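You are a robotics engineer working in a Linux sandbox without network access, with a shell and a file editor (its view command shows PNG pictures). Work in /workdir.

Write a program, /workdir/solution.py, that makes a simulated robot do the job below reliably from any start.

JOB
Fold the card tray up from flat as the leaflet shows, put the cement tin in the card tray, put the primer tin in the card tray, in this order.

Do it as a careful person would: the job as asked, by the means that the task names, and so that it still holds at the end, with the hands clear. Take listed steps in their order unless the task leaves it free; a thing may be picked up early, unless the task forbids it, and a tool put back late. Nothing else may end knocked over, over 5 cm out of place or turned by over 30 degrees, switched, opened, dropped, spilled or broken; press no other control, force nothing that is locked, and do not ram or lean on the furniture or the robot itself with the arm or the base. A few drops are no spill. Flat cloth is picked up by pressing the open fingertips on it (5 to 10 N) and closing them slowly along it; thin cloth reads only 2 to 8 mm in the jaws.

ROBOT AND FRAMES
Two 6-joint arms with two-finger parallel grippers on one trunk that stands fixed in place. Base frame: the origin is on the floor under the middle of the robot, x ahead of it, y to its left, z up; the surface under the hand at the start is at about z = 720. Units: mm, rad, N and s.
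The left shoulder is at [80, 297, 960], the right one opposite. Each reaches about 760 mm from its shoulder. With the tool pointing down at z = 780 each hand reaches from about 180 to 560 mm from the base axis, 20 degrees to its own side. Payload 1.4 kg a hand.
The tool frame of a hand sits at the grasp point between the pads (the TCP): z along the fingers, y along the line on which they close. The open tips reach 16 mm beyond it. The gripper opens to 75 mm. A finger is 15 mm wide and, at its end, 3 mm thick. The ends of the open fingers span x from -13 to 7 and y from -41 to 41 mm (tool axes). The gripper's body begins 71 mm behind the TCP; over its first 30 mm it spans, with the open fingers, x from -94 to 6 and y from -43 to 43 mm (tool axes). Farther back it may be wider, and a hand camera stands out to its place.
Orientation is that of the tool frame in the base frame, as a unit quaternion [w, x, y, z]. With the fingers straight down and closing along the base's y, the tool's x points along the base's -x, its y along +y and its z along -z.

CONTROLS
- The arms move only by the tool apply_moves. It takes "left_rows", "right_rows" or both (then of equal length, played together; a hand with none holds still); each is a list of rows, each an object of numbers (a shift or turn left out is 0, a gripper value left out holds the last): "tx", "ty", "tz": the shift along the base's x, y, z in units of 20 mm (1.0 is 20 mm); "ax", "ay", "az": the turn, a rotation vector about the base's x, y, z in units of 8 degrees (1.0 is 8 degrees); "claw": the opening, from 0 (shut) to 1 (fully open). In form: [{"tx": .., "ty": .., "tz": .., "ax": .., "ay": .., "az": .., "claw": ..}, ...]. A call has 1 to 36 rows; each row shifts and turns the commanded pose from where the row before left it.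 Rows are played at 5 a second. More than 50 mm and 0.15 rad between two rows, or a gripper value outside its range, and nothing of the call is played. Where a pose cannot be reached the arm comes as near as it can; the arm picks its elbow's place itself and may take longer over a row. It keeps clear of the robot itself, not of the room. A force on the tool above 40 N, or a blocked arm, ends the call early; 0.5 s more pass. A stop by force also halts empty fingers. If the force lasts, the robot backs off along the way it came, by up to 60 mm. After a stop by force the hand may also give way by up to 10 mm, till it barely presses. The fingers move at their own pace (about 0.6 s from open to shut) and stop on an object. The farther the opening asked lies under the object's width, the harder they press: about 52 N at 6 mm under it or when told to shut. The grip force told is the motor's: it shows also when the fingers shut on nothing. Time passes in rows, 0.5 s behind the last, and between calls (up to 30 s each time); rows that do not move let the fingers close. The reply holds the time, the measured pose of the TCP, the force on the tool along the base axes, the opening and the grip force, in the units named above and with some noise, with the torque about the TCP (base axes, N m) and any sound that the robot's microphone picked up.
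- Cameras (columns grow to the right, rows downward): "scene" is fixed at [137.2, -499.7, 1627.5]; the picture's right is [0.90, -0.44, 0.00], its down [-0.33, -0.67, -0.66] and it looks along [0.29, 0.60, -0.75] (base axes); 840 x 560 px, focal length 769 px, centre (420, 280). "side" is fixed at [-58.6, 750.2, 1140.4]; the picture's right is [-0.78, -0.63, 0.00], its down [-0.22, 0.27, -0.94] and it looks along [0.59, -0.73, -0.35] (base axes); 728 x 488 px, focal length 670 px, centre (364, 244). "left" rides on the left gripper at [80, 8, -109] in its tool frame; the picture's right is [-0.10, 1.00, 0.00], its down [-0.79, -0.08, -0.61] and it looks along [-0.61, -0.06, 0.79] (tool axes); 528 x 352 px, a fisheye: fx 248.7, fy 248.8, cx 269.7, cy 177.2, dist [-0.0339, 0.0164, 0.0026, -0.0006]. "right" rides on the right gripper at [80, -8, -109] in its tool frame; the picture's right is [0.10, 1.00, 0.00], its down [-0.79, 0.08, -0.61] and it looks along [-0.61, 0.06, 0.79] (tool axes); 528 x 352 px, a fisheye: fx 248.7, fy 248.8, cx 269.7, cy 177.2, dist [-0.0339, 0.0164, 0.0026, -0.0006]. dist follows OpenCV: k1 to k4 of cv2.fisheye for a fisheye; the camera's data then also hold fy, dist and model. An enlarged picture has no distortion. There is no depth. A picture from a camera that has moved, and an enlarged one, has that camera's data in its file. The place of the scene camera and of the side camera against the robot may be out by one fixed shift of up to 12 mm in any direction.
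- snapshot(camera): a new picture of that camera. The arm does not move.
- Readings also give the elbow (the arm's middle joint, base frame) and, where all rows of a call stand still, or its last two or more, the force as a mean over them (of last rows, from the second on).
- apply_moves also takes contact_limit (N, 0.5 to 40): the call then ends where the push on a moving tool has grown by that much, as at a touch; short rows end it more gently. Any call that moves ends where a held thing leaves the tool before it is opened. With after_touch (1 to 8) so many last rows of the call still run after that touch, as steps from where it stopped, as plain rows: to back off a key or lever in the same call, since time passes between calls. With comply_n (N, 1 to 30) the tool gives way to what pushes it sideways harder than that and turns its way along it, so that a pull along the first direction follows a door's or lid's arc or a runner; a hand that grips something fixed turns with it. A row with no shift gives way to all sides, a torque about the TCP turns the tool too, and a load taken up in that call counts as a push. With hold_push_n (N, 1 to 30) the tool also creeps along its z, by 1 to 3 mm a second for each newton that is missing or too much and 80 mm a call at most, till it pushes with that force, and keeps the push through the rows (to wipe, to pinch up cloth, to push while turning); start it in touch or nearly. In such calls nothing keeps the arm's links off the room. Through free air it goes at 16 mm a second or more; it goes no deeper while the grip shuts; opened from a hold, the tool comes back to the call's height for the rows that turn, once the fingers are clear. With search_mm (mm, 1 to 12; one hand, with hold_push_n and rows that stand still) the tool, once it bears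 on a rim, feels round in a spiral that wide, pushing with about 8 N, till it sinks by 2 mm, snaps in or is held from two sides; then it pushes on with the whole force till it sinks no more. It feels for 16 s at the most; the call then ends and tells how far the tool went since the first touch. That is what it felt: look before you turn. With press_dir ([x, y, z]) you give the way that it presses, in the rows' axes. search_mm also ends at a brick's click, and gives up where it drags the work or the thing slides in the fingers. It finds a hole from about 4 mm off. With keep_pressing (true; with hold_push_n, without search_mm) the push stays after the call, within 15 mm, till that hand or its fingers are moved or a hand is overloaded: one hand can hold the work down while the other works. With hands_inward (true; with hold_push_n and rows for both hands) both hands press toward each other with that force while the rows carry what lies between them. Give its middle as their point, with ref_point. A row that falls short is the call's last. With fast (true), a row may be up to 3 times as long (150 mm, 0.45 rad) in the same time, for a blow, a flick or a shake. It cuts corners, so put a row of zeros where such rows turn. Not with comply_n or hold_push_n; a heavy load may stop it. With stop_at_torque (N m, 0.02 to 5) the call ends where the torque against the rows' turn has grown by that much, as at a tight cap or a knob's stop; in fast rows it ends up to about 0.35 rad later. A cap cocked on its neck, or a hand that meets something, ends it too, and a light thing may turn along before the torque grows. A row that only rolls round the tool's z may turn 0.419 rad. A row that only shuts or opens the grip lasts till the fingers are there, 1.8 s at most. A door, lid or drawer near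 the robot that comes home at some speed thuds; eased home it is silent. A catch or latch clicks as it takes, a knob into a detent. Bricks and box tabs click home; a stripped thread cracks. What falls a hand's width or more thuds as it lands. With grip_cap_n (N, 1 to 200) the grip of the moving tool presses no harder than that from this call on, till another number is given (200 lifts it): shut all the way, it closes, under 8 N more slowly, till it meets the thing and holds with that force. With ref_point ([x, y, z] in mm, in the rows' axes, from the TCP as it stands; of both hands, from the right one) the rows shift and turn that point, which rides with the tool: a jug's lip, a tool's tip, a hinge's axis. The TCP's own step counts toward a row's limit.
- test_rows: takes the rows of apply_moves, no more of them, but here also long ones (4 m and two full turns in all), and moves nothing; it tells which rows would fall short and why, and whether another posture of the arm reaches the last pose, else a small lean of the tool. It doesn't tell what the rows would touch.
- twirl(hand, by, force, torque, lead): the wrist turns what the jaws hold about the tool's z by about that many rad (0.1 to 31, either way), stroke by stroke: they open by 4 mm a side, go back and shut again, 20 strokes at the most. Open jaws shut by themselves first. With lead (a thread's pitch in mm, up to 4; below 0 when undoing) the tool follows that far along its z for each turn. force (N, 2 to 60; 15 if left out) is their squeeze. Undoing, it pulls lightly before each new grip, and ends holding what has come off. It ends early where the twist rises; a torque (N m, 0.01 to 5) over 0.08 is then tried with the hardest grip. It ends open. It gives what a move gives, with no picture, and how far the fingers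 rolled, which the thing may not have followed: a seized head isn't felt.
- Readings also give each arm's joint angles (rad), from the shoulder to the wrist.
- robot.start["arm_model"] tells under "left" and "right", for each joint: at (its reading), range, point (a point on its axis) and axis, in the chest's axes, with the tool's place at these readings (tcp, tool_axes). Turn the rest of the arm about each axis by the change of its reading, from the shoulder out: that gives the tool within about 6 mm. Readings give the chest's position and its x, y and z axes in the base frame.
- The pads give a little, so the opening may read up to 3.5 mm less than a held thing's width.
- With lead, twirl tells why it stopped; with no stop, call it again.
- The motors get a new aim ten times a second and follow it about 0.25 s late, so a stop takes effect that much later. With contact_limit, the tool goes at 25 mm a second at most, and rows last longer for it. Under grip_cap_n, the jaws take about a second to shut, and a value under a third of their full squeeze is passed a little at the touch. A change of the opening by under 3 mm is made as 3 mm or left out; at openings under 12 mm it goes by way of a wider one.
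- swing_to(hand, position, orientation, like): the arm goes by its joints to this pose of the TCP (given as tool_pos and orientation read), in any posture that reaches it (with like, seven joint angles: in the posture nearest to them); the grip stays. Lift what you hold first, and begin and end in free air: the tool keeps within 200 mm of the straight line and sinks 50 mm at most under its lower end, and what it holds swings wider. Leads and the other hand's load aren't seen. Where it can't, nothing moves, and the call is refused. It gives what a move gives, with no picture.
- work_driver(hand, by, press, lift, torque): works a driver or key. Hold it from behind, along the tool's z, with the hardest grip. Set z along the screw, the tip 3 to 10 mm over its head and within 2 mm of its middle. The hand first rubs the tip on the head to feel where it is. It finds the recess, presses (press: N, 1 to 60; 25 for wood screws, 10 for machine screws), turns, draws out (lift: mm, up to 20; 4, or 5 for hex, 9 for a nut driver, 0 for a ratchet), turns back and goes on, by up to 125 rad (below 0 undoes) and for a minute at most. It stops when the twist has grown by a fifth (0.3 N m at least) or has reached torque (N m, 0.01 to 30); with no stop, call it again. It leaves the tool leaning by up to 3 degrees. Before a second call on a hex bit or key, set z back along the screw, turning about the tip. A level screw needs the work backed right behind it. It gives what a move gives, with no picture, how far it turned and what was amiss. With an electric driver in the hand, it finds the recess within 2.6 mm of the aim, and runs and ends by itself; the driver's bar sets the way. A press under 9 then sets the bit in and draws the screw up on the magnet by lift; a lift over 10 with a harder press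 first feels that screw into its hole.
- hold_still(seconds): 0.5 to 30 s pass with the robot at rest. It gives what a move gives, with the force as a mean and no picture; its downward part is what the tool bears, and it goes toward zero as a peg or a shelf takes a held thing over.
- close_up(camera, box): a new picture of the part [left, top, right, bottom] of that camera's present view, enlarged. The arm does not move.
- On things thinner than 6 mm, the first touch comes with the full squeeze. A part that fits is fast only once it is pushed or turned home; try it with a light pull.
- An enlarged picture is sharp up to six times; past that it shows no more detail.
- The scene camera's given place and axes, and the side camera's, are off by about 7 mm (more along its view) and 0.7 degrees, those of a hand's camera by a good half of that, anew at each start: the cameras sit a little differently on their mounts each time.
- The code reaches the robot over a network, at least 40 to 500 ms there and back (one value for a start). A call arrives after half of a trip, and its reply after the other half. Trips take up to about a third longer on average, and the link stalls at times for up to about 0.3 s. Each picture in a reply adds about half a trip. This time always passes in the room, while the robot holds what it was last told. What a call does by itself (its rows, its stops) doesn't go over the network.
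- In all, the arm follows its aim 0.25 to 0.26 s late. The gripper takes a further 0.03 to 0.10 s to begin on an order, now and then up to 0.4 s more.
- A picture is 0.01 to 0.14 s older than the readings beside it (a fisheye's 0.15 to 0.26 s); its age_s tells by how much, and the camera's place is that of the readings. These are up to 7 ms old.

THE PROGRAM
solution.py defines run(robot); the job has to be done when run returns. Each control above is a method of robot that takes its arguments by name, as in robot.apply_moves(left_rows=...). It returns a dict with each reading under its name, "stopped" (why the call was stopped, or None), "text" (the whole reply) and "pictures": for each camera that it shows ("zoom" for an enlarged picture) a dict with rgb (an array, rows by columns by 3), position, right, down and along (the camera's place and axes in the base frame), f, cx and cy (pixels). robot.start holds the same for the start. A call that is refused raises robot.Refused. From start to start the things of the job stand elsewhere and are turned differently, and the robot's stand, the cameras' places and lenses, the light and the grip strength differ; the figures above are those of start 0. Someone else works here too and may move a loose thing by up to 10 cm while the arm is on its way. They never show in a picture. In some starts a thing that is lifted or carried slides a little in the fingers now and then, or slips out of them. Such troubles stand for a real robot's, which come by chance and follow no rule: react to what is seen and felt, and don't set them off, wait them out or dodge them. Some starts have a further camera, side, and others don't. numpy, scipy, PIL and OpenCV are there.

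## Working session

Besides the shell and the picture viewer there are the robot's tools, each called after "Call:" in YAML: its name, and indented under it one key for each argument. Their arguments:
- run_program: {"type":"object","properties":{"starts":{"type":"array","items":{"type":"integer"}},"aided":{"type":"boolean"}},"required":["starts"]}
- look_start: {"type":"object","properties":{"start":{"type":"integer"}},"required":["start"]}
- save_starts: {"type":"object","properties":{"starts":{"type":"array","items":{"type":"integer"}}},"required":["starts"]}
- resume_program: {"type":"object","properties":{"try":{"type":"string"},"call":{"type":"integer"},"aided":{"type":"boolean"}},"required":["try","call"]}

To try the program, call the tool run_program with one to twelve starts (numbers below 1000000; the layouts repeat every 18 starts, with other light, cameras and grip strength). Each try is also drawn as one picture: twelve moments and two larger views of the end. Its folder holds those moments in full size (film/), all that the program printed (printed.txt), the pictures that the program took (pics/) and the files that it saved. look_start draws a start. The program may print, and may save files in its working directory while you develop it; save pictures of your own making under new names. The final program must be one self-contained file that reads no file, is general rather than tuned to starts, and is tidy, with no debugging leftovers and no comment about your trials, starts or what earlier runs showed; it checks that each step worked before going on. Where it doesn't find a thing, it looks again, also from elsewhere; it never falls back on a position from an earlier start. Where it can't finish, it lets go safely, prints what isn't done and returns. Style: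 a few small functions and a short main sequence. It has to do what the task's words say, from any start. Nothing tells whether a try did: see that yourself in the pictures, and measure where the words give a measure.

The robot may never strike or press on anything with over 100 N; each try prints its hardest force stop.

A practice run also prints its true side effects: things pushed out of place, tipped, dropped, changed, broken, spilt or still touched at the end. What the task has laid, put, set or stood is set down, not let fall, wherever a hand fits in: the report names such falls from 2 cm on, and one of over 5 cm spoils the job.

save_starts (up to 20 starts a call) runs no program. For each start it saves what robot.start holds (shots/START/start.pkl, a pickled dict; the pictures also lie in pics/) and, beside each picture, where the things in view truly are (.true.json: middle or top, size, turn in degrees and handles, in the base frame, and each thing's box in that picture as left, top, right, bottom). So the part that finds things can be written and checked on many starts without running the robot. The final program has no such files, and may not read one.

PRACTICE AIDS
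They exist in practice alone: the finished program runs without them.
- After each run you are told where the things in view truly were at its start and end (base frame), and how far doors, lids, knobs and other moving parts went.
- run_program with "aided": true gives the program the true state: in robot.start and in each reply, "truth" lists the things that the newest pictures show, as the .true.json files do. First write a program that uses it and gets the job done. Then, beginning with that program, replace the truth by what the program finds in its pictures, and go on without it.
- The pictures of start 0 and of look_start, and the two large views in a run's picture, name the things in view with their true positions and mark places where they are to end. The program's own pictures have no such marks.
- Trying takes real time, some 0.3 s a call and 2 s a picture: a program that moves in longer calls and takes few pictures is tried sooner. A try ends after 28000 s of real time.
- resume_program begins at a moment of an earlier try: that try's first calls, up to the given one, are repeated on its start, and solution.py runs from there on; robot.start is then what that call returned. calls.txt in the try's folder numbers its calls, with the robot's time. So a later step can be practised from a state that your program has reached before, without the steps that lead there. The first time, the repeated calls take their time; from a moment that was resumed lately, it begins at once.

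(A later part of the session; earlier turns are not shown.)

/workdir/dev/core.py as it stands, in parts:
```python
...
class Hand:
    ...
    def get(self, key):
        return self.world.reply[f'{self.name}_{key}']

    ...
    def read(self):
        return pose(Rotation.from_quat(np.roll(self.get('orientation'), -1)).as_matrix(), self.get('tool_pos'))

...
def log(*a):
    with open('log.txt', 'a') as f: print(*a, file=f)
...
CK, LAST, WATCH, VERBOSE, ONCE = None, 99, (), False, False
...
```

Call:
run_program:
  starts: [0,6,9]
  aided: true

```text
start 0: the program ran to its end; ended at 724 s after 558 calls; force stops 0; side effects: sales tray left front ear is still touched; picture: runs/053_start0/film.png
truly, at the start (base frame, mm): card tray middle [538.0, 239.0, 721.0], turned -98.0 degrees; cement tin middle [449.0, -167.0, 764.0], turned 1.0 degrees; card tray inside top [542.0, 238.0, 723.0], turned -98.0 degrees; primer tin middle [446.0, -67.0, 764.0], turned 1.0 degrees; card tray front wall middle [463.0, 249.0, 721.0], turned to -0.0 degrees (shut 90.0, open 0.0); card tray right front ear middle [447.0, 123.0, 721.0], turned to 0.0 degrees (shut 90.0, open 0.0); blue t-shirt middle [564.0, -406.0, 765.0], its own corners (two of the hem, then the upper outer ends) [[663.0, -450.0, 722.0], [630.0, -431.0, 721.0], [660.0, -366.0, 750.0], [661.0, -381.0, 724.0]], the middle of its top edge [505.0, -384.0, 798.0], 12% lying open; card tray left front ear middle [483.0, 375.0, 721.0], turned to 0.0 degrees (shut 90.0, open 0.0); card tray right outer wall middle [519.0, 107.0, 721.0], turned to 0.0 degrees (shut 90.0, open 0.0); card tray right wall top middle [515.0, 80.0, 721.0], turned to -0.0 degrees (shut 90.0, open 0.0); card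 tray left outer wall middle [557.0, 370.0, 721.0], turned to 0.0 degrees (shut 90.0, open 0.0); card tray right inner wall middle [511.0, 54.0, 721.0], turned to -0.0 degrees (shut 90.0, open 0.0); card tray back wall middle [613.0, 228.0, 721.0], turned to -0.0 degrees (shut 90.0, open 0.0); card tray left wall top middle [561.0, 397.0, 721.0], turned to -0.0 degrees (shut 90.0, open 0.0); card tray right back ear middle [593.0, 102.0, 721.0], turned to 0.0 degrees (shut 90.0, open 0.0); card tray left inner wall middle [565.0, 423.0, 721.0], turned to -0.0 degrees (shut 90.0, open 0.0)
truly, at the end (base frame, mm): card tray middle [350.0, -48.0, 842.0], turned 62.0 degrees; cement tin middle [449.0, -167.0, 764.0], turned 1.0 degrees; card tray inside top [349.0, -44.0, 844.0], turned 62.0 degrees; primer tin middle [446.0, -67.0, 764.0], turned 1.0 degrees; card tray left wall top middle [297.0, -145.0, 957.0], turned to 0.1 degrees (shut 90.0, open 0.0); card tray left outer wall middle [307.0, -128.0, 938.0], turned to -1.7 degrees (shut 90.0, open 0.0); card tray left front ear middle [360.0, -149.0, 931.0], turned to 34.8 degrees (shut 90.0, open 0.0); card tray left inner wall middle [288.0, -161.0, 976.0], turned to 0.0 degrees (shut 90.0, open 0.0); card tray left back ear middle [309.0, -75.0, 954.0], turned to 71.8 degrees (shut 90.0, open 0.0); card tray front wall middle [404.0, -85.0, 835.0], turned to 64.3 degrees (shut 90.0, open 0.0); card tray back wall middle [328.0, 4.0, 875.0], turned to 65.5 degrees (shut 90.0, open 0.0); card tray right front ear middle [432.0, -2.0, 768.0], turned to 81.2 degrees (shut 90.0, open 0.0); tin board middle [447.0, -117.0, 724.0], turned 1.0 degrees; card tray right back ear middle [381.0, 58.0, 794.0], turned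 to 80.2 degrees (shut 90.0, open 0.0); card tray right outer wall middle [403.0, 34.0, 761.0], turned to 44.1 degrees (shut 90.0, open 0.0); card tray right inner wall middle [430.0, 47.0, 783.0], turned to 62.8 degrees (shut 90.0, open 0.0)
truly, parts that move: card tray front wall turns from 90 (shut) to 0 (open) degrees: -0 at the start, -0 to 138.9 on the way, 64.3 at the end; card tray right front ear turns from 90 (shut) to 0 (open) degrees: 0 at the start, -3.6 to 153.5 on the way, 81.2 at the end; card tray left front ear turns from 90 (shut) to 0 (open) degrees: 0 at the start, -6 to 152.8 on the way, 34.8 at the end; card tray right outer wall turns from 90 (shut) to 0 (open) degrees: 0 at the start, -1.2 to 90.6 on the way, 44.1 at the end; card tray right wall top turns from 90 (shut) to 0 (open) degrees: -0 at the start, -0 to 99.8 on the way, 35.7 at the end; card tray left outer wall turns from 90 (shut) to 0 (open) degrees: 0 at the start, -1.8 to 9.3 on the way, -1.7 at the end; card tray right inner wall turns from 90 (shut) to 0 (open) degrees: -0 at the start, -0 to 119.8 on the way, 62.8 at the end; card tray back wall turns from 90 (shut) to 0 (open) degrees: -0 at the start, -0 to 126.9 on the way, 65.5 at the end
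find_card ok call 4 2s
fold_first_wall ok call 44 84s
fold_second_wall ok call 63 128s
fold_ear -1 -1 ok call 75 161s
fold_ear -1 1 ok call 87 188s
fold_ear 1 -1 ok call 110 243s
fold_ear 1 1 ok call 122 271s
close_first_end: the tab did not click
close_first_end: the right hand cannot reach [506. 190. 732.]
close_first_end: the left hand cannot reach [510. 354. 799.]
close_first_end: the left hand cannot reach [517. 353. 799.]
close_first_end: the card is not where it was
close_first_end FAILED call 558 724s

start 6: the program ran to its end; ended at 878 s after 719 calls; force stops 0; side effects: none; picture: runs/053_start6/film.png
truly, at the start (base frame, mm): card tray middle [444.0, 86.0, 721.0], turned -84.0 degrees; cement tin middle [438.0, -319.0, 764.0], turned 29.0 degrees; card tray inside top [448.0, 87.0, 723.0], turned -84.0 degrees; primer tin middle [389.0, -232.0, 764.0], turned 29.0 degrees; blue t-shirt middle [463.0, -556.0, 765.0], its own corners (two of the hem, then the upper outer ends) [[563.0, -600.0, 722.0], [530.0, -581.0, 721.0], [560.0, -516.0, 750.0], [560.0, -531.0, 724.0]], the middle of its top edge [405.0, -534.0, 798.0], 12% lying open; card tray left inner wall middle [424.0, 272.0, 721.0], turned to -0.0 degrees (shut 90.0, open 0.0); card tray left wall top middle [427.0, 245.0, 721.0], turned to -0.0 degrees (shut 90.0, open 0.0); card tray left front ear middle [357.0, 205.0, 721.0], turned to 0.0 degrees (shut 90.0, open 0.0); tin board middle [413.0, -275.0, 724.0], turned 29.0 degrees; card tray left outer wall middle [430.0, 218.0, 721.0], turned to 0.0 degrees (shut 90.0, open 0.0); card tray left back ear middle [504.0, 221.0, 721.0], turned to 0.0 degrees (shut 90.0, open 0.0)
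truly, at the end (base frame, mm): card tray middle [444.0, 281.0, 721.0], turned 103.0 degrees; cement tin middle [438.0, -319.0, 764.0], turned 29.0 degrees; card tray inside top [440.0, 280.0, 723.0], turned 103.0 degrees; primer tin middle [389.0, -232.0, 764.0], turned 29.0 degrees; card tray right inner wall middle [416.0, 398.0, 780.0], turned to 35.2 degrees (shut 90.0, open 0.0); card tray right wall top middle [412.0, 416.0, 761.0], turned to 54.5 degrees (shut 90.0, open 0.0); card tray right back ear middle [378.0, 377.0, 752.0], turned to 81.3 degrees (shut 90.0, open 0.0); card tray right outer wall middle [415.0, 402.0, 740.0], turned to 49.0 degrees (shut 90.0, open 0.0); card tray right front ear middle [458.0, 397.0, 751.0], turned to 78.1 degrees (shut 90.0, open 0.0); tin board middle [413.0, -275.0, 724.0], turned 29.0 degrees; card tray back wall middle [383.0, 267.0, 743.0], turned to 63.6 degrees (shut 90.0, open 0.0); card tray front wall middle [503.0, 295.0, 744.0], turned to 66.8 degrees (shut 90.0, open 0.0); card tray left inner wall middle [487.0, 99.0, 722.0], turned to 0.0 degrees (shut 90.0, open 0.0); card tray left back ear middle [428.0, 166.0, 752.0], turned to 81.3 degrees (shut 90.0, open 0.0); low wooden stool middle [613.0, 700.0, 790.0], turned -93.0 degrees; card tray left front ear middle [508.0, 185.0, 751.0], turned to 81.4 degrees (shut 90.0, open 0.0)
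truly, parts that move: card tray left inner wall turns from 90 (shut) to 0 (open) degrees: -0 at the start, -0.1 to 0.1 on the way, 0 at the end; card tray left wall top turns from 90 (shut) to 0 (open) degrees: -0 at the start, -0 to 0.2 on the way, 0.1 at the end; card tray left front ear turns from 90 (shut) to 0 (open) degrees: 0 at the start, -8.2 to 154.3 on the way, 81.4 at the end; card tray left outer wall turns from 90 (shut) to 0 (open) degrees: 0 at the start, -0.2 to 9.7 on the way, 0.2 at the end; card tray left back ear turns from 90 (shut) to 0 (open) degrees: 0 at the start, 0 to 153.4 on the way, 81.3 at the end; card tray front wall turns from 90 (shut) to 0 (open) degrees: -0 at the start, -0 to 139.6 on the way, 66.8 at the end; card tray back wall turns from 90 (shut) to 0 (open) degrees: -0 at the start, -0 to 123.8 on the way, 63.6 at the end; card tray right front ear turns from 90 (shut) to 0 (open) degrees: 0 at the start, -4.4 to 148.8 on the way, 78.1 at the end
find_card ok call 4 2s
fold_first_wall: the left hand fell short
fold_first_wall ok call 77 128s
fold_second_wall: the card is not where it was
fold_second_wall ok call 130 224s
fold_ear -1 -1 ok call 142 255s
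fold_ear -1 1 ok call 154 282s
fold_ear 1 -1 ok call 177 335s
fold_ear 1 1 ok call 200 383s
close_first_end: the tab did not click
close_first_end: the left hand cannot reach [508. 352. 798.]
close_first_end: the left hand cannot reach [509. 357. 797.]
close_first_end: the left hand cannot reach [514. 351. 797.]
close_first_end: the right hand cannot reach [477. 193. 780.]
close_first_end FAILED call 719 878s

start 9: the program ran to its end; ended at 752 s after 642 calls; force stops 0; side effects: none; picture: runs/053_start9/film.png
truly, at the start (base frame, mm): card tray middle [387.0, 292.0, 721.0], turned 64.0 degrees; cement tin middle [475.0, -94.0, 764.0], turned 95.0 degrees; card tray inside top [384.0, 294.0, 723.0], turned 64.0 degrees; primer tin middle [375.0, -104.0, 764.0], turned 95.0 degrees; card tray back wall middle [319.0, 324.0, 721.0], turned to -0.0 degrees (shut 90.0, open 0.0); card tray front wall middle [456.0, 259.0, 721.0], turned to -0.0 degrees (shut 90.0, open 0.0); card tray right back ear middle [375.0, 438.0, 721.0], turned to 0.0 degrees (shut 90.0, open 0.0); card tray left back ear middle [266.0, 209.0, 721.0], turned to 0.0 degrees (shut 90.0, open 0.0); card tray right outer wall middle [444.0, 411.0, 721.0], turned to 0.0 degrees (shut 90.0, open 0.0); card tray left outer wall middle [330.0, 172.0, 721.0], turned to 0.0 degrees (shut 90.0, open 0.0); blue t-shirt middle [464.0, -406.0, 765.0], its own corners (two of the hem, then the upper outer ends) [[563.0, -450.0, 722.0], [530.0, -431.0, 721.0], [560.0, -366.0, 750.0], [561.0, -381.0, 724.0]], the middle of its top edge [405.0, -384.0, 798.0], 12% lying open; card tray right wall top middle [456.0, 436.0, 721.0], turned to -0.0 degrees (shut 90.0, open 0.0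); card tray left wall top middle [318.0, 148.0, 721.0], turned to -0.0 degrees (shut 90.0, open 0.0); card tray right front ear middle [509.0, 375.0, 721.0], turned to 0.0 degrees (shut 90.0, open 0.0); card tray left front ear middle [400.0, 145.0, 721.0], turned to 0.0 degrees (shut 90.0, open 0.0); card tray right inner wall middle [468.0, 460.0, 721.0], turned to -0.0 degrees (shut 90.0, open 0.0)
truly, at the end (base frame, mm): card tray middle [438.0, 285.0, 721.0], turned -75.0 degrees; cement tin middle [475.0, -94.0, 764.0], turned 95.0 degrees; card tray inside top [441.0, 286.0, 723.0], turned -75.0 degrees; primer tin middle [375.0, -104.0, 764.0], turned 95.0 degrees; card tray left inner wall middle [406.0, 397.0, 775.0], turned to 64.3 degrees (shut 90.0, open 0.0); card tray left wall top middle [401.0, 418.0, 762.0], turned to 40.8 degrees (shut 90.0, open 0.0); card tray left front ear middle [368.0, 379.0, 751.0], turned to 79.0 degrees (shut 90.0, open 0.0); card tray left outer wall middle [405.0, 404.0, 740.0], turned to 51.2 degrees (shut 90.0, open 0.0); card tray left back ear middle [447.0, 400.0, 751.0], turned to 80.5 degrees (shut 90.0, open 0.0); tin board middle [425.0, -99.0, 724.0], turned 95.0 degrees; card tray front wall middle [378.0, 268.0, 743.0], turned to 63.6 degrees (shut 90.0, open 0.0); card tray back wall middle [496.0, 301.0, 744.0], turned to 67.5 degrees (shut 90.0, open 0.0); blue t-shirt middle [464.0, -406.0, 765.0], its own corners (two of the hem, then the upper outer ends) [[563.0, -450.0, 722.0], [530.0, -431.0, 721.0], [560.0, -366.0, 750.0], [561.0, -381.0, 724.0]], the middle of its top edge [405.0, -384.0, 798.0], 12% lying open; card tray right front ear middle [426.0, 169.0, 752.0], turned to 81.6 degrees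 (shut 90.0, open 0.0); card tray right inner wall middle [487.0, 105.0, 722.0], turned to 0.1 degrees (shut 90.0, open 0.0); card tray right back ear middle [505.0, 191.0, 751.0], turned to 80.7 degrees (shut 90.0, open 0.0)
truly, parts that move: card tray back wall turns from 90 (shut) to 0 (open) degrees: -0 at the start, -0 to 139.2 on the way, 67.5 at the end; card tray front wall turns from 90 (shut) to 0 (open) degrees: -0 at the start, -0 to 124.7 on the way, 63.6 at the end; card tray right back ear turns from 90 (shut) to 0 (open) degrees: 0 at the start, -6.5 to 152.5 on the way, 80.7 at the end; card tray left back ear turns from 90 (shut) to 0 (open) degrees: 0 at the start, -3.5 to 153.5 on the way, 80.5 at the end; card tray right outer wall turns from 90 (shut) to 0 (open) degrees: 0 at the start, -0.5 to 9.2 on the way, 0 at the end; card tray left outer wall turns from 90 (shut) to 0 (open) degrees: 0 at the start, -1.7 to 90.7 on the way, 51.2 at the end; card tray right wall top turns from 90 (shut) to 0 (open) degrees: -0 at the start, -0 to 0.1 on the way, 0.1 at the end; card tray left wall top turns from 90 (shut) to 0 (open) degrees: -0 at the start, -0 to 74.7 on the way, 40.8 at the end
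find_card ok call 4 2s
fold_first_wall ok call 43 72s
fold_second_wall ok call 62 114s
fold_ear -1 -1 ok call 74 145s
fold_ear -1 1 ok call 97 193s
fold_ear 1 -1 ok call 120 244s
fold_ear 1 1 ok call 132 270s
close_first_end: the tab did not click
close_first_end: the left hand cannot reach [506. 350. 798.]
close_first_end: the left hand cannot reach [504. 351. 797.]
close_first_end: the left hand cannot reach [509. 355. 796.]
close_first_end: the left hand cannot reach [512. 358. 796.]
close_first_end FAILED call 642 752s
```

```bash
cd /workdir && cat > dev/wl.py <<'E'
#!/usr/bin/env python3
"""wl.py RUN first_call last_call : compact WATCH log (walls, flap angles only)"""
import sys, re
L = open(f'/workdir/runs/{sys.argv[1]}/log.txt').read().split('\n'); a, b = int(sys.argv[2]), int(sys.argv[3]); n = 0; out = []
def tr(s):
    m = re.search(r'\[ *(-?\d+) +(-?\d+) +(-?\d+)\] (\S+) t(\S+) ?(.*)', s)
    if not m: return ''
    d = dict(x.split('=') for x in m.group(6).split()); g = lambda *k: '/'.join(d.get(x, '0') for x in k)
    r = f"{m.group(1)},{m.group(2)} {float(m.group(4)):.0f} t{m.group(5)} w{g('fw','bw')}"
    for e in 'lr':
        r += f" {e}e{g(e+'fe', e+'be')}" + (f" F{g(e+'ow', e+'wt', e+'iw')}" if e + 'ow' in d else '')
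    return r
for l in L:
    m = re.match(r'(\d+) ', l)
    if m: n = int(m.group(1))
    if not a <= n <= b: continue
    if l.startswith('      true'): out[-1] += ' | ' + tr(l)
    elif 'LOOK' in l: out.append(re.sub(r' +', ' ', l.split('| true')[0].replace('cpu', '').replace('agree', '')) + '| ' + tr(l.split('| true')[1]))
    elif m: 
        m = re.match(r'(\d+) \S+ (\w) (\d+) (.*?) ?-> (\[.*?\]) (\[.*?\]) F (\[.*?\]) o (\S+) ?(.*)', l); c = lambda s: ','.join(str(int(float(x))) for x in s[1:-1].split())
        out.append(f"{m[1]} {m[2]} {c(m[5])} F{c(m[7])} o{m[8]} {m[9][:50]}".strip())
    else: out.append(l[:110])
print('\n'.join(out))
E
python3 dev/wl.py 053_start9 133 290
```

```text
133 l 69,86,78 F0,0,0 o40.0 | 396,250 -82 t0 w64/74 le79/80 re81/80
135 LOOK l 0.98 0.2 [404.5 250.8 98.7] w+=65 w-=73 e++=81 e+-=83 e-+=83 e--=84 | 396,250 -82 t0 w64/74 le79/80 re81/80
136 l 69,64,29 F-2,-1,2 o40.0 | 396,250 -82 t0 w64/74 le79/80 re81/80
138 l 69,60,20 F1,1,-1 o40.0 | 396,250 -82 t0 w64/74 le79/80 re81/80
140 l 69,59,20 F0,0,1 o40.0 | 396,250 -82 t0 w64/74 le79/80 re81/80
142 l 68,59,20 F-1,0,0 o2.0 | 401,251 -82 t0 w64/74 le79/80 re81/80
144 l 74,61,22 F-2,0,-1 o2.0 | 404,269 -71 t2 w77/74 le79/80 re81/80
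146 l 70,53,19 F-1,-1,2 o2.0 | 403,269 -71 t0 w89/74 le79/80 re81/80
148 r -106,-9,112 F-2,-2,0 o45.0 | 403,269 -71 t0 w89/74 le79/80 re81/80
150 LOOK r 0.99 0.3 [404.5 268. 107.9] w+=87 w-=73 e++=81 e+-=83 e-+=83 e--=84 | 403,269 -71 t0 w89/74 le79/80 re81/80
151 r -107,-11,63 F1,-1,1 o45.0 | 403,269 -71 t0 w89/74 le79/80 re81/80
153 LOOK r 0.97 0.2 [404.3 267.6 107.3] w+=88 w-=74 e++=81 e+-=82 e-+=83 e--=84 | 403,269 -71 t0 w89/74 le79/80 re81/80
154 r -107,-12,29 F0,1,1 o45.0 | 403,269 -71 t0 w89/74 le79/80 re81/80
156 LOOK r 0.90 0.2 [404. 267.3 107.2] w+=88 w-=74 e++=80 e+-=82 e-+=83 e--=84 | 403,269 -71 t0 w89/74 le79/80 re81/80
157 r -106,-12,16 F-1,0,0 o45.0 | 403,269 -71 t0 w89/74 le79/80 re81/80
159 r -106,-9,11 F-1,-2,1 o45.0 | 403,269 -71 t0 w89/74 le79/80 re81/80
161 r -105,-10,12 F0,0,1 o2.2 | 403,269 -71 t0 w89/74 le79/80 re88/88
163 l 66,53,17 F1,0,-1 o19.2 | 403,269 -71 t0 w89/74 le79/80 re88/88
165 l 106,56,91 F-2,-1,-2 o36.0 | 403,269 -71 t0 w89/74 le79/80 re88/88
167 l 249,9,70 F-4,-6,0 o0.0 | 403,269 -71 t0 w89/74 le79/80 re89/89
169 r -107,-10,11 F2,1,4 o2.0 | 404,268 -71 t9 w89/74 le79/80 re89/89 F9/0/0
171 l 225,8,14 F0,0,1 o0.0 | 404,268 -71 t9 w89/74 le79/80 re89/88 F9/0/0
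173 l 184,11,8 F1,1,-1 o0.0 | 404,268 -71 t9 w89/74 le79/80 re88/88 F9/0/0
175 l 183,10,10 F-1,0,0 o0.0 | 404,268 -71 t9 w89/74 le79/80 re88/88 F9/0/0
177 l 180,8,22 F1,3,-2 o0.0 | 404,268 -71 t9 w89/74 le79/80 F4/0/0 re88/88 F9/0/0
179 r -104,-9,11 F-1,-3,4 o2.2 | 404,269 -71 t2 w89/74 le79/80 F16/8/7 re90/90
181 r -102,-8,9 F-1,-3,8 o2.2 | 404,269 -71 t0 w89/74 le79/80 F20/8/7 re92/91
183 l 174,7,38 F1,2,-2 o10.0 | 404,269 -71 t0 w89/74 le81/80 F26/13/11 re92/91
185 l 154,9,56 F0,3,-2 o24.8 | 404,269 -71 t0 w89/74 le86/80 F57/6/5 re92/91
187 l 131,12,63 F-1,1,-2 o37.6 | 404,269 -71 t0 w89/74 le88/85 F78/6/5 re92/92
189 l 104,11,58 F-1,4,-1 o37.6 | 404,269 -71 t0 w89/74 le90/91 F90/23/12 re92/92
191 l 91,10,49 F-2,3,2 o37.6 | 404,269 -71 t0 w89/74 le90/97 F90/61/12 re92/92
193 l 194,7,114 F-2,-1,-2 o37.8 | 404,269 -71 t0 w89/74 le85/80 F48/29/0 re92/92
195 r -104,-10,11 F1,2,2 o2.0 | 404,269 -71 t0 w89/74 le85/80 F47/29/0 re92/92
197 l 128,-3,116 F1,1,0 o74.8 | 404,269 -71 t0 w89/74 le85/80 F47/29/0 re91/91
199 LOOK l 0.88 0.7 [409.7 265.9 109.7] w+=88 w-=75 e++=81 e+-=82 o+=49 t+=26 e-+=83 e--=84 | 404,269 -71 t0 w89/74 le85/80 F47/29/0 re91/91
200 l 50,-77,83 F-2,0,0 o39.8 | 404,269 -71 t0 w89/74 le85/80 F47/29/0 re91/91
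202 LOOK l 0.88 0.2 [409.6 266. 109.6] w+=88 w-=75 e++=81 e+-=82 o+=48 t+=27 e-+=83 e--=84 | 404,269 -71 t0 w89/74 le85/80 F47/29/0 re91/91
203 l 50,-64,33 F2,1,1 o39.8 | 404,269 -71 t0 w89/74 le85/80 F47/29/0 re91/91
205 l 51,-61,23 F0,1,1 o39.8 | 404,269 -71 t0 w89/74 le85/80 F47/29/0 re91/91
207 l 49,-55,17 F1,0,-2 o39.8 | 404,269 -71 t0 w89/74 le85/80 F47/29/0 re91/91
209 l 49,-53,17 F0,0,0 o2.0 | 404,269 -71 t0 w89/74 le85/80 F47/29/0 re91/91
211 r -102,-5,11 F2,0,3 o2.4 | 404,269 -71 t0 w89/74 le85/80 F47/29/0 re91/91
213 l 50,-55,15 F1,1,6 o2.0 | 404,269 -71 t0 w89/74 le85/80 F47/29/0 re91/91
215 l 51,-43,19 F4,2,13 o4.0 | 399,267 -69 t1 w92/90 le87/86 F46/29/0 re92/91
217 r -103,-1,7 F-1,-2,2 o2.2 | 399,267 -69 t1 w92/91 le87/86 F46/29/0 re91/91
219 l 49,-45,18 F-4,0,0 o2.0 | 401,267 -70 t1 w92/90 le87/86 F46/29/0 re91/91
221 l 48,-45,17 F0,0,1 o19.2 | 401,267 -70 t1 w92/90 le87/86 F46/29/0 re91/91
223 l 50,-41,87 F0,0,-3 o36.0 | 401,267 -70 t1 w92/90 le87/86 F46/29/0 re91/91
225 l 128,-1,111 F2,0,0 o75.0 | 401,267 -70 t1 w92/90 le87/86 F46/29/0 re91/91
227 LOOK l 0.94 0.6 [406.8 266.8 110.5] w+=92 w-=98 e++=82 e+-=82 o+=47 t+=28 e-+=83 e--=84 | 401,267 -70 t1 w92/90 le87/86 F46/29/0 re91/91
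228 r -101,-3,3 F-3,-4,9 o2.4 | 402,269 -69 t0 w92/90 le87/86 F46/29/0 re91/91
230 l 192,13,118 F0,-2,0 o24.8 | 402,269 -69 t0 w92/90 le87/86 F46/29/0 re91/91
232 LOOK l 0.94 0.2 [405.8 266.1 110.3] w+=92 w-=89 e++=82 e+-=83 o+=45 t+=30 e-+=83 e--=84 | 402,269 -69 t0 w92/90 le87/86 F46/29/0 re91/91
233 l 188,11,62 F0,0,0 o24.8 | 402,269 -69 t0 w92/90 le87/86 F46/29/0 re91/91
235 l 187,11,61 F0,-2,0 o24.8 | 402,269 -69 t0 w92/90 le87/86 F46/29/0 re91/91
237 l 153,13,57 F2,3,-1 o24.8 | 402,269 -69 t0 w92/90 le87/86 F51/29/0 re91/91
239 l 133,11,59 F0,2,0 o37.8 | 402,269 -69 t0 w92/90 le88/88 F70/30/0 re91/91
241 l 107,11,53 F0,3,-2 o37.6 | 402,269 -69 t0 w92/90 le89/89 F90/35/0 re91/91
243 l 99,11,44 F-1,5,4 o30.8 | 402,269 -69 t0 w92/90 le89/89 F90/68/12 re91/91
245 l 101,10,42 F-1,5,9 o30.8 | 402,269 -69 t0 w92/90 le89/89 F90/70/28 re91/91
247 l 93,9,30 F1,4,7 o35.0 | 402,269 -69 t0 w91/90 le89/89 F90/69/52 re91/91
249 l 94,9,21 F1,0,3 o31.6 | 402,269 -69 t0 w91/90 le89/89 F90/68/71 re91/91
251 l 97,10,18 F-2,-1,3 o26.8 | 402,269 -69 t0 w91/90 le89/89 F88/72/77 re91/91
253 l 101,10,14 F0,0,3 o21.8 | 402,269 -69 t0 w91/90 le89/89 F88/74/85 re91/91
255 l 105,10,9 F0,-2,1 o17.4 | 402,269 -69 t0 w91/90 le89/89 F89/72/99 re91/91
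257 l 105,10,9 F-1,0,7 o8.6 | 402,269 -69 t0 w91/90 le89/89 F90/69/110 re91/91
259 l 97,12,8 F-1,0,0 o29.6 | 402,269 -69 t0 w91/90 le89/89 F87/64/92 re91/91
261 l 103,11,44 F-3,-3,0 o37.8 | 402,270 -69 t0 w91/90 le88/88 F75/42/61 re91/91
263 l 98,11,39 F-1,0,2 o31.2 | 402,270 -69 t0 w91/90 le89/89 F89/44/65 re91/91
265 l 97,11,29 F0,2,0 o31.2 | 402,270 -69 t0 w91/90 le89/89 F86/55/76 re91/91
267 l 94,12,28 F0,2,0 o35.4 | 402,270 -69 t0 w91/90 le89/89 F85/53/76 re91/91
269 l 95,11,25 F-1,1,0 o31.6 | 402,270 -69 t0 w91/90 le89/89 F86/57/81 re91/91
271 l 98,11,23 F-2,0,0 o27.8 | 402,270 -69 t0 w91/90 le89/89 F86/59/87 re91/91
273 l 103,10,19 F-1,-1,1 o21.8 | 402,270 -69 t0 w91/90 le89/89 F88/64/100 re91/91
275 l 103,8,11 F-1,0,2 o16.8 | 402,270 -69 t0 w91/90 le89/89 F89/66/102 re91/91
277 l 105,8,10 F3,0,8 o8.6 | 402,270 -69 t0 w91/90 le89/89 F90/69/111 re91/91
279 l 98,10,9 F2,1,0 o29.6 | 402,270 -69 t0 w91/90 le89/89 F87/64/93 re91/91
281 l 103,11,43 F-4,-3,1 o37.8 | 402,270 -69 t0 w91/90 le88/88 F75/41/64 re91/91
283 l 101,11,39 F-2,0,2 o31.2 | 402,270 -69 t0 w91/90 le89/89 F83/45/69 re91/91
285 l 100,11,30 F1,1,1 o27.2 | 402,270 -69 t0 w91/90 le89/89 F83/56/81 re91/91
287 l 95,12,28 F0,2,-1 o35.2 | 402,270 -69 t0 w91/90 le89/89 F83/51/78 re91/91
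289 l 96,12,25 F-1,1,-1 o31.6 | 402,270 -69 t0 w91/90 le89/89 F85/55/83 re91/91
```

```bash
cd /workdir && for r in 053_start0 053_start6; do n=$(grep -n "stand clear.*did not click" runs/$r/log.txt | head -1 | cut -d: -f1); c=$(head -$n runs/$r/log.txt | grep -E "^[0-9]+ " | tail -1 | cut -d' ' -f1); echo $r $c; python3 dev/wl.py $r $((c-66)) $((c-22)) | sed -E 's/ re[0-9\/]+( F[0-9\/]+)?$//; s/ le[0-9\/]+//'; done; echo 048;  python3 dev/wl.py 048_start17 398 425 | sed -E 's/ [lr]e[0-9\/]+//g'
```

```text
053_start0 323
257 l 133,9,59 F2,5,-2 o38.2 | 439,265 107 t1 w91/91
259 l 107,11,52 F0,2,-1 o38.2 | 439,265 107 t1 w91/91
261 l 97,10,45 F0,4,5 o31.1 | 439,265 107 t1 w91/91
263 l 91,12,34 F0,2,5 o31.3 | 439,265 107 t0 w91/90
265 l 88,12,30 F-1,-1,2 o35.6 | 439,265 107 t0 w91/90
267 l 92,12,24 F2,-1,4 o32.8 | 439,265 107 t0 w91/90
269 l 96,11,20 F-1,-2,3 o27.0 | 439,266 107 t0 w91/90
271 l 95,11,17 F0,-4,4 o22.3 | 438,267 107 t0 w91/90
273 l 97,11,17 F-3,-7,8 o19.1 | 438,267 107 t0 w91/90
275 l 93,11,17 F0,0,11 o18.9 | 438,267 107 t0 w91/90
277 l 94,10,13 F0,0,1 o30.1 | 438,267 107 t0 w91/90
279 l 100,9,44 F-4,-3,0 o38.2 | 438,267 107 t0 w91/90
281 l 94,9,37 F-1,1,2 o30.4 | 438,267 107 t0 w91/90
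283 l 93,9,34 F1,0,2 o33.8 | 438,267 107 t0 w91/90
285 l 90,10,33 F-2,0,5 o34.0 | 438,267 107 t0 w91/90
287 l 91,10,26 F-2,-1,3 o32.2 | 438,267 107 t0 w91/90
289 l 98,10,19 F0,-1,2 o28.1 | 438,267 106 t0 w91/90
291 l 97,10,16 F1,-2,3 o21.8 | 438,267 106 t0 w91/90
293 l 98,10,16 F-3,-6,8 o18.7 | 438,268 106 t0 w91/90
295 l 95,10,15 F-4,0,10 o18.2 | 438,268 106 t0 w91/90
297 l 94,7,15 F-2,-1,1 o30.1 | 438,268 106 t0 w91/90
299 l 100,10,44 F-2,-2,-1 o38.2 | 438,268 106 t0 w91/90
301 l 99,10,38 F0,1,2 o31.3 | 438,268 106 t0 w91/90
053_start6 401
335 l 133,11,59 F1,3,-1 o37.8 | 414,268 109 t2 w91/91
337 l 107,12,53 F0,2,0 o37.8 | 414,268 109 t2 w91/91
339 l 96,12,43 F0,3,4 o31.0 | 414,268 109 t2 w91/91
341 l 94,13,35 F0,1,5 o31.0 | 415,268 109 t1 w91/91
343 l 89,13,30 F1,0,5 o35.3 | 415,268 109 t1 w91/91
345 l 93,12,24 F0,0,2 o32.4 | 415,268 109 t1 w91/91
347 l 98,11,19 F0,-1,3 o27.4 | 415,269 109 t1 w91/91
349 l 98,10,17 F-2,-3,4 o22.7 | 415,270 109 t0 w91/91
351 l 99,9,17 F-1,-4,8 o19.4 | 414,271 109 t0 w91/90
353 l 96,10,16 F1,1,12 o19.4 | 414,271 109 t0 w91/90
355 l 93,10,14 F0,0,2 o29.5 | 414,271 109 t0 w91/90
357 l 101,11,44 F-4,-3,1 o37.8 | 414,271 109 t0 w91/90
359 l 96,11,37 F-2,0,1 o31.0 | 414,271 109 t0 w91/90
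361 l 94,12,30 F2,1,1 o31.7 | 414,271 109 t0 w91/90
363 l 92,12,31 F0,1,1 o34.9 | 414,271 109 t0 w91/90
365 l 93,11,27 F2,0,2 o32.0 | 414,271 109 t0 w91/90
367 l 98,11,22 F-2,-1,2 o25.2 | 414,271 109 t0 w91/90
369 l 99,10,17 F-3,-3,2 o22.3 | 414,271 109 t0 w91/90
371 l 99,10,17 F-1,-3,7 o19.4 | 414,272 109 t0 w91/90
373 l 97,10,16 F2,1,12 o19.4 | 414,272 109 t0 w91/90
375 l 93,10,13 F2,-1,1 o30.6 | 414,272 109 t0 w91/90
377 l 102,11,44 F-2,-2,0 o37.4 | 414,272 109 t0 w91/90
379 l 100,11,38 F-2,-2,3 o30.6 | 414,272 109 t0 w91/90
048
398 l 188,11,64 F-1,0,1 o25.0 | 387,264 -68 t0 w89/89 F48/32/0 F90/92/87
400 l 188,10,61 F-2,0,1 o25.0 | 387,264 -68 t0 w89/89 F48/32/0 F90/92/87
402 l 152,13,57 F1,1,0 o25.0 | 387,264 -68 t0 w89/89 F53/32/0 F90/92/87
404 l 132,10,61 F-1,1,-1 o37.7 | 387,264 -68 t0 w89/89 F70/34/0 F90/92/87
406 l 107,10,55 F0,2,0 o38.0 | 387,264 -68 t0 w89/89 F87/42/0 F90/92/87
408 l 101,10,46 F-1,2,3 o30.2 | 387,264 -68 t0 w89/89 F90/66/7 F90/92/87
410 l 101,10,35 F0,1,5 o26.3 | 387,263 -68 t0 w89/89 F90/99/12 F90/93/87
412 l 92,11,32 F-1,3,0 o42.4 | 387,263 -68 t0 w89/89 F90/97/6 F90/93/87
414 l 92,10,24 F2,2,0 o40.6 | 387,263 -68 t0 w89/89 F90/99/22 F90/93/87
416 l 95,10,22 F0,0,1 o36.9 stopped in row 2 (left hand): the held thing left | 388,264 -68 t0 w89/89 F90/99/30 F90/93/87
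418 l 97,9,18 F-2,0,4 o28.1 | 389,262 -68 t0 w89/89 F90/99/46 F90/93/87
420 l 100,9,18 F-1,1,6 o20.8 | 389,261 -68 t0 w89/89 F90/95/62 F90/93/87
422 l 103,9,18 F0,-1,2 o16.4 stopped in row 3 (left hand): the held thing left | 390,261 -68 t0 w89/88 F88/74/93 F90/93/87
424 l 105,9,14 F0,1,1 o12.5 | 390,260 -68 t0 w89/88 F89/79/99 F90/93/87
```

```bash
cd /workdir && python3 dev/wl.py 053_start0 257 277 | sed -E 's/ [lr]e[0-9\/]+//g; s/\| [0-9]+,[0-9]+ [0-9-]+//'; python3 dev/wl.py 053_start6 335 355 | sed -E 's/ [lr]e[0-9\/]+//g;s/\| [0-9]+,[0-9]+ [0-9-]+//'; python3 dev/wl.py 048_start17 425 430 | sed -E 's/ [lr]e[0-9\/]+//g'; ls runs/053_start9/ | tr '\n' ' ' | cut -c1-600
```

```text
257 l 133,9,59 F2,5,-2 o38.2  t1 w91/91 F63/28/0
259 l 107,11,52 F0,2,-1 o38.2  t1 w91/91 F86/31/0
261 l 97,10,45 F0,4,5 o31.1  t1 w91/91 F90/67/5
263 l 91,12,34 F0,2,5 o31.3  t0 w91/90 F90/99/12
265 l 88,12,30 F-1,-1,2 o35.6  t0 w91/90 F90/99/15
267 l 92,12,24 F2,-1,4 o32.8  t0 w91/90 F90/99/37
269 l 96,11,20 F-1,-2,3 o27.0  t0 w91/90 F90/99/56
271 l 95,11,17 F0,-4,4 o22.3  t0 w91/90 F90/99/56
273 l 97,11,17 F-3,-7,8 o19.1  t0 w91/90 F88/94/65
275 l 93,11,17 F0,0,11 o18.9  t0 w91/90 F88/94/66
277 l 94,10,13 F0,0,1 o30.1  t0 w91/90 F88/96/59
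335 l 133,11,59 F1,3,-1 o37.8  t2 w91/91 F63/29/0
337 l 107,12,53 F0,2,0 o37.8  t2 w91/91 F85/33/0
339 l 96,12,43 F0,3,4 o31.0  t2 w91/91 F90/72/6
341 l 94,13,35 F0,1,5 o31.0  t1 w91/91 F90/99/12
343 l 89,13,30 F1,0,5 o35.3  t1 w91/91 F90/100/15
345 l 93,12,24 F0,0,2 o32.4  t1 w91/91 F90/99/38
347 l 98,11,19 F0,-1,3 o27.4  t1 w91/91 F90/99/55
349 l 98,10,17 F-2,-3,4 o22.7  t0 w91/91 F89/99/58
351 l 99,9,17 F-1,-4,8 o19.4  t0 w91/90 F88/97/61
353 l 96,10,16 F1,1,12 o19.4  t0 w91/90 F88/97/61
355 l 93,10,14 F0,0,2 o29.5  t0 w91/90 F88/97/51
426 l 106,9,14 F1,0,2 o8.8
   NOTE heard: click | 390,260 -68 t0 w89/88 F89/80/100 F90/93/87
428 l 106,9,14 F0,0,1 o22.9 | 390,260 -68 t0 w89/88 F89/80/98 F90/93/87
430 l 107,11,86 F2,0,-1 o35.9 | 390,261 -68 t0 w89/88 F89/80/98 F90/93/87
calls.txt ck1.pkl ck2.pkl ck3.pkl ck4.pkl ck5.pkl ck6.pkl ck7.pkl film film.png log.txt pics printed.txt solution.py v002.pkl v003.pkl v004.pkl v006.jpg v006.pkl v014.jpg v014.pkl v016.jpg v016.pkl v024.jpg v024.pkl v027.jpg v027.pkl v033.jpg v033.pkl v043.jpg v043.pkl v046.jpg v046.pkl v052.jpg v052.pkl v062.jpg v062.pkl v064.jpg v064.pkl v074.jpg v074.pkl v076.jpg v076.pkl v085.jpg v085.pkl v087.jpg v087.pkl v097.jpg v097.pkl v099.jpg v099.pkl v108.jpg v108.pkl v110.jpg v110.pkl v120.jpg v120.pkl v122.jpg v122.pkl v132.jpg v132.pkl v135.jpg v135.pkl v150.jpg v150.pkl v153.jpg v153.pkl v156.j
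```

```bash
cd /workdir && python3 dev/wl.py 053_start9 300 420 | grep -E "LOOK|clear|stopped" | cut -c1-190; echo; python3 dev/wl.py 053_start0 320 400 | grep -E "LOOK|clear|stopped| r " | cut -c1-190; echo;  python3 dev/wl.py 053_start0 515 560 | cut -c1-170; grep -E "^(215|217|219) " runs/053_start9/log.txt
```

```text
   stand clear <run_path>.Trouble: the tab did not click
324 LOOK l 0.98 0.2 [402.7 263.5 110.5] w+=65 w-=73 e++=82 e+-=83 o+=47 t+=59 i+=42 e-+=83 e--=81 | 401,271 -69 t0 w64/74 le79/80 F51/40/64 re81/80
327 LOOK l 0.92 0.7 [403. 264.9 110.3] w+=66 w-=72 e++=82 e+-=83 o+=49 t+=58 i+=42 e-+=82 e--=84 | 401,271 -69 t0 w64/74 le79/80 re81/80
330 LOOK l 0.91 0.7 [402.2 266. 110.3] w+=65 w-=73 e++=90 e+-=102 o+=53 t+=46 i+=59 e-+=82 e--=83 | 401,271 -69 t0 w64/74 le79/80 F51/40/64 re81/80
333 LOOK l 0.96 0.2 [401.9 266.2 110.3] w+=65 w-=73 e++=90 e+-=102 o+=53 t+=46 i+=58 e-+=82 e--=83 | 401,271 -69 t0 w64/74 le79/80 F51/40/64 re81/80
350 LOOK l 0.92 0.2 [398.5 267.9 99.6] w+=65 w-=73 e++=87 e+-=103 o+=54 t+=46 i+=58 e-+=82 e--=83 | 395,270 -80 t0 w64/74 le79/80 F51/40/64 re81/80
353 LOOK l 0.94 0.2 [399.6 268.4 99.5] w+=65 w-=73 e++=88 e+-=103 o+=53 t+=47 i+=57 e-+=82 e--=83 | 395,270 -80 t0 w64/74 le79/80 F51/40/64 re81/80
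368 LOOK r 0.93 0.3 [433. 279.1 108. ] w+=88 w-=73 e++=88 e+-=103 o+=53 t+=47 i+=57 e-+=82 e--=83 | 425,282 -71 t5 w80/74 le79/80 F51/40/64 re81/80
371 LOOK r 0.84 0.2 [435. 278.8 108.4] w+=87 w-=73 e++=88 e+-=102 o+=53 t+=47 i+=57 e-+=82 e--=84 | 425,282 -71 t5 w80/74 le79/80 F51/40/64 re81/80
374 LOOK r 0.69 0.2 [435.8 279.3 108.9] w+=86 w-=73 e++=88 e+-=103 o+=54 t+=47 i+=57 e-+=82 e--=84 | 425,282 -71 t5 w80/74 le79/80 F51/40/64 re81/80
387 LOOK l 0.92 0.6 [439.1 280.6 105. ] w+=64 w-=68 e++=87 e+-=103 o+=54 t+=45 i+=57 e-+=82 e--=84 | 434,285 -75 t0 w64/70 le79/80 F51/40/63 re81/84
   stand clear <run_path>.Trouble: the left hand cannot reach [506. 350. 798.]
405 LOOK l 0.98 0.2 [434.9 277.2 105.2] w+=66 w-=69 e++=87 e+-=90 o+=51 t+=45 i+=58 e-+=82 e--=81 | 434,284 -75 t0 w64/70 le79/80 F51/40/63 re81/80
408 LOOK l 0.94 0.8 [435.4 277.4 105.2] w+=67 w-=67 e++=87 e+-=90 o+=51 t+=45 i+=58 e-+=82 e--=84 | 434,284 -75 t0 w64/70 le79/80 re81/80
411 LOOK l 0.92 0.8 [435.4 278. 105. ] w+=64 w-=68 e++=91 e+-=94 o+=55 t+=45 i+=55 e-+=81 e--=84 | 434,284 -75 t0 w64/70 le79/80 F51/40/63 re81/80
414 LOOK l 0.95 0.2 [436. 278.2 105. ] w+=65 w-=68 e++=89 e+-=89 o+=54 t+=45 i+=56 e-+=81 e--=82 | 434,284 -75 t0 w64/70 le79/80 F51/40/63 re81/80

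   stand clear <run_path>.Trouble: the tab did not click
329 r -102,-11,9 F0,0,0 o19.3 | 441,274 104 t0 w75/65 le81/80 re81/80 F51/35/63
331 r -100,22,67 F5,6,-2 o36.4 | 441,274 104 t0 w75/65 le81/80 re81/80 F51/35/63
333 r -102,23,143 F1,1,-1 o36.4 | 441,274 104 t0 w75/65 le81/80 re81/80 F51/35/63
335 r -375,212,218 F4,2,2 o36.4 | 441,274 104 t0 w75/65 le0/80 re81/80 F51/35/63
342 LOOK l 0.98 0.2 [430.3 270.4 104.3] w+=66 w-=74 e++=82 e+-=82 o+=50 t+=55 i+=33 e-+=83 e--=80 | 441,274 104 t0 w75/65 le81/80 re81/80 F51/35/63
345 LOOK l 0.95 0.8 [430.1 270.6 104. ] w+=67 w-=75 e++=82 e+-=82 o+=50 t+=55 i+=33 e-+=81 e--=82 | 441,274 104 t0 w75/65 le81/80 re81/80 F51/0/63
348 LOOK l 0.92 0.9 [429.9 271. 104. ] w+=66 w-=75 e++=97 e+-=98 o+=52 t+=43 i+=56 e-+=81 e--=82 | 441,274 104 t0 w75/65 le81/80 re81/80 F51/35/63
351 LOOK l 0.96 0.2 [430.3 270.8 104. ] w+=67 w-=75 e++=97 e+-=97 o+=52 t+=44 i+=56 e-+=81 e--=82 | 441,274 104 t0 w75/65 le81/80 re81/80 F51/35/63
364 r -108,-10,105 F2,3,-1 o45.4 | 457,282 109 t5 w75/80 le81/80 re81/80 F51/35/63
366 LOOK r 0.92 0.3 [455.2 282.4 109.5] w+=88 w-=75 e++=97 e+-=97 o+=51 t+=45 i+=56 e-+=81 e--=82 | 457,282 109 t5 w75/80 le81/80 re81/80 F51/35/63
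367 r -104,-7,56 F-5,-5,0 o45.4 | 457,282 109 t5 w75/80 le81/80 re81/80 F51/35/63
369 LOOK r 0.90 0.2 [457.3 283.7 110.3] w+=87 w-=75 e++=97 e+-=97 o+=51 t+=44 i+=56 e-+=81 e--=83 | 457,282 109 t5 w75/80 le81/80 re81/80 F51/35/63
370 r -102,-10,29 F-4,-5,1 o45.4 | 457,282 109 t5 w75/80 le81/80 re81/80 F51/35/63
372 LOOK r 0.81 0.2 [458.1 284.8 111.2] w+=86 w-=74 e++=97 e+-=98 o+=52 t+=42 i+=57 e-+=81 e--=83 | 457,282 109 t5 w75/80 le81/80 re81/80 F51/35/63
   stand clear <run_path>.Trouble: the right hand cannot reach [506. 190. 732.]
381 r -101,-1,18 F4,4,-1 o53.3 | 467,285 105 t0 w75/65 le80/80 re81/80 F51/35/63
383 r -103,30,85 F4,5,0 o60.3 | 467,285 105 t0 w75/65 le80/80 re81/80 F51/35/63
385 r -105,31,144 F2,4,0 o60.3 | 467,285 105 t0 w75/65 le80/80 re81/80 F51/35/63
387 r -357,275,219 F4,1,0 o60.3 | 467,285 105 t0 w75/65 le80/80 re81/80 F51/35/63
394 LOOK l 0.98 0.3 [459. 283. 105.2] w+=68 w-=72 e++=96 e+-=90 o+=47 t+=40 i+=56 e-+=81 e--=81 | 467,285 105 t0 w75/65 le80/80 re81/80 F51/35/63
397 LOOK l 0.93 1.0 [458.8 283.4 105.1] w+=68 w-=74 e++=98 e+-=90 o+=48 t+=41 i+=56 e-+=81 e--=82 | 467,285 105 t0 w75/65 le80/80 re81/80
400 LOOK l 0.93 1.0 [458.1 283.7 105. ] w+=67 w-=74 e++=83 e+-=91 o+=51 t+=44 i+=56 e-+=80 e--=82 | 467,285 105 t0 w75/65 le80/80 re81/80 F51/35/63

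515 l 68,37,28 F-3,-1,7 o2.2 | 451,275 107 t5 w70/81 le80/80 re81/80 F43/34/62
517 r -107,-9,106 F-4,-5,-1 o45.2 | 451,275 107 t5 w70/81 le80/80 re81/80 F43/34/63
519 LOOK r 0.98 0.3 [448.1 283.3 105.4] w+=85 w-=70 e++=80 e+-=82 o+=44 t+=41 i+=57 e-+=80 e--=81 | 451,275 107 t5 w70/81 le80/80 re81/80 F43/34/63
520 r -106,-8,59 F-1,-2,0 o45.2 | 451,275 107 t5 w70/81 le80/80 re81/80 F43/34/63
522 LOOK r 0.96 0.2 [449.4 283.5 105.1] w+=84 w-=70 e++=81 e+-=82 o+=45 t+=39 i+=58 e-+=80 e--=82 | 451,275 107 t5 w70/81 le80/80 re81/80 F43/34/63
523 r -105,-10,26 F1,1,0 o45.2 | 451,275 107 t5 w70/81 le80/80 re81/80 F43/34/63
525 LOOK r 0.91 0.2 [449.7 283.6 105. ] w+=84 w-=69 e++=81 e+-=82 o+=45 t+=39 i+=58 e-+=81 e--=82 | 451,275 107 t5 w70/81 le80/80 re81/80 F43/34/63
526 r -106,-10,13 F-3,-4,0 o45.2 | 451,275 107 t5 w70/81 le80/80 re81/80 F43/34/63
528 r -106,-10,11 F-3,-6,1 o45.2 | 451,275 107 t5 w70/81 le80/80 re81/80 F43/34/63
530 r -102,-12,13 F0,0,0 o2.2 | 451,275 107 t5 w70/81 le87/87 re81/80 F43/34/63
532 l 62,64,29 F0,-1,1 o19.3 | 454,277 105 t4 w70/65 le86/84 re81/80 F43/35/63
534 l 102,69,101 F0,0,-2 o36.2 | 457,279 103 t5 w70/65 le85/82 re81/80 F44/35/63
536 l 132,-4,115 F-2,0,0 o75.1 | 457,278 103 t5 w70/65 le86/83 re81/80 F44/35/63
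538 LOOK l 0.93 0.7 [451.3 284.1 104.5] w+=66 w-=70 e++=81 e+-=82 o+=45 t+=42 i+=57 e-+=80 e--=82 | 457,278 103 t5 w70/65 le86/83 re81/80 F44/35/63
   stand clear <run_path>.Trouble: the left hand cannot reach [517. 353. 799.]
539 l 131,-1,145 F0,0,-3 o75.1 | 457,278 103 t1 w67/65 le86/81 re81/80 F44/35/63
541 l 211,68,219 F-1,-2,-1 o75.1 | 457,278 103 t1 w67/65 le86/81 re81/80 F44/35/63
543 r -389,219,221 F-2,-1,-1 o2.0 | 362,-45 60 t51 w64/65 le34/71 re81/80 F44/0/62
545 l 31,114,178 F1,0,0 o75.1 | 356,-48 61 t52 w64/65 le34/71 re81/80 F44/0/62
550 LOOK l FAILED 0.15 0.3 [ 445. -215. 110.5] w+=66 w-=70 e++=81 e+-=82 o+=45 t+=42 i+=57 e-+=80 e--=82 | 356,-48 61 t52 w64/65 le34/71 re81/80 F44/0/62
   stand clear <run_path>.Trouble: the card is not where it was
551 l 509,-71,178 F2,1,0 o75.1 | 356,-48 61 t52 w64/65 le34/71 re81/80 F44/0/62
553 l 687,-135,218 F3,2,1 o75.1 | 356,-48 61 t52 w64/65 le34/71 re81/80 F44/0/62
555 r 102,80,218 F-2,0,-1 o2.0 | 356,-47 61 t52 w64/65 le34/71 re81/80 F44/0/62
557 r 102,84,216 F3,2,1 o2.0 | 350,-48 62 t53 w64/65 le34/71 re81/80 F44/0/62

215 351s l 10  -> [ 51. -43.  19.] [ -0.  -8. -57.] F [ 4.  2. 13.] o 4.0 
217 352s r 3 [0] -> [-103.   -1.    7.] [ -1. -38. -43.] F [-1. -2.  2.] o 2.2 
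219 354s l 3  -> [ 49. -45.  18.] [ -0.  -1. -57.] F [-4. -0.  0.] o 2.0 
```

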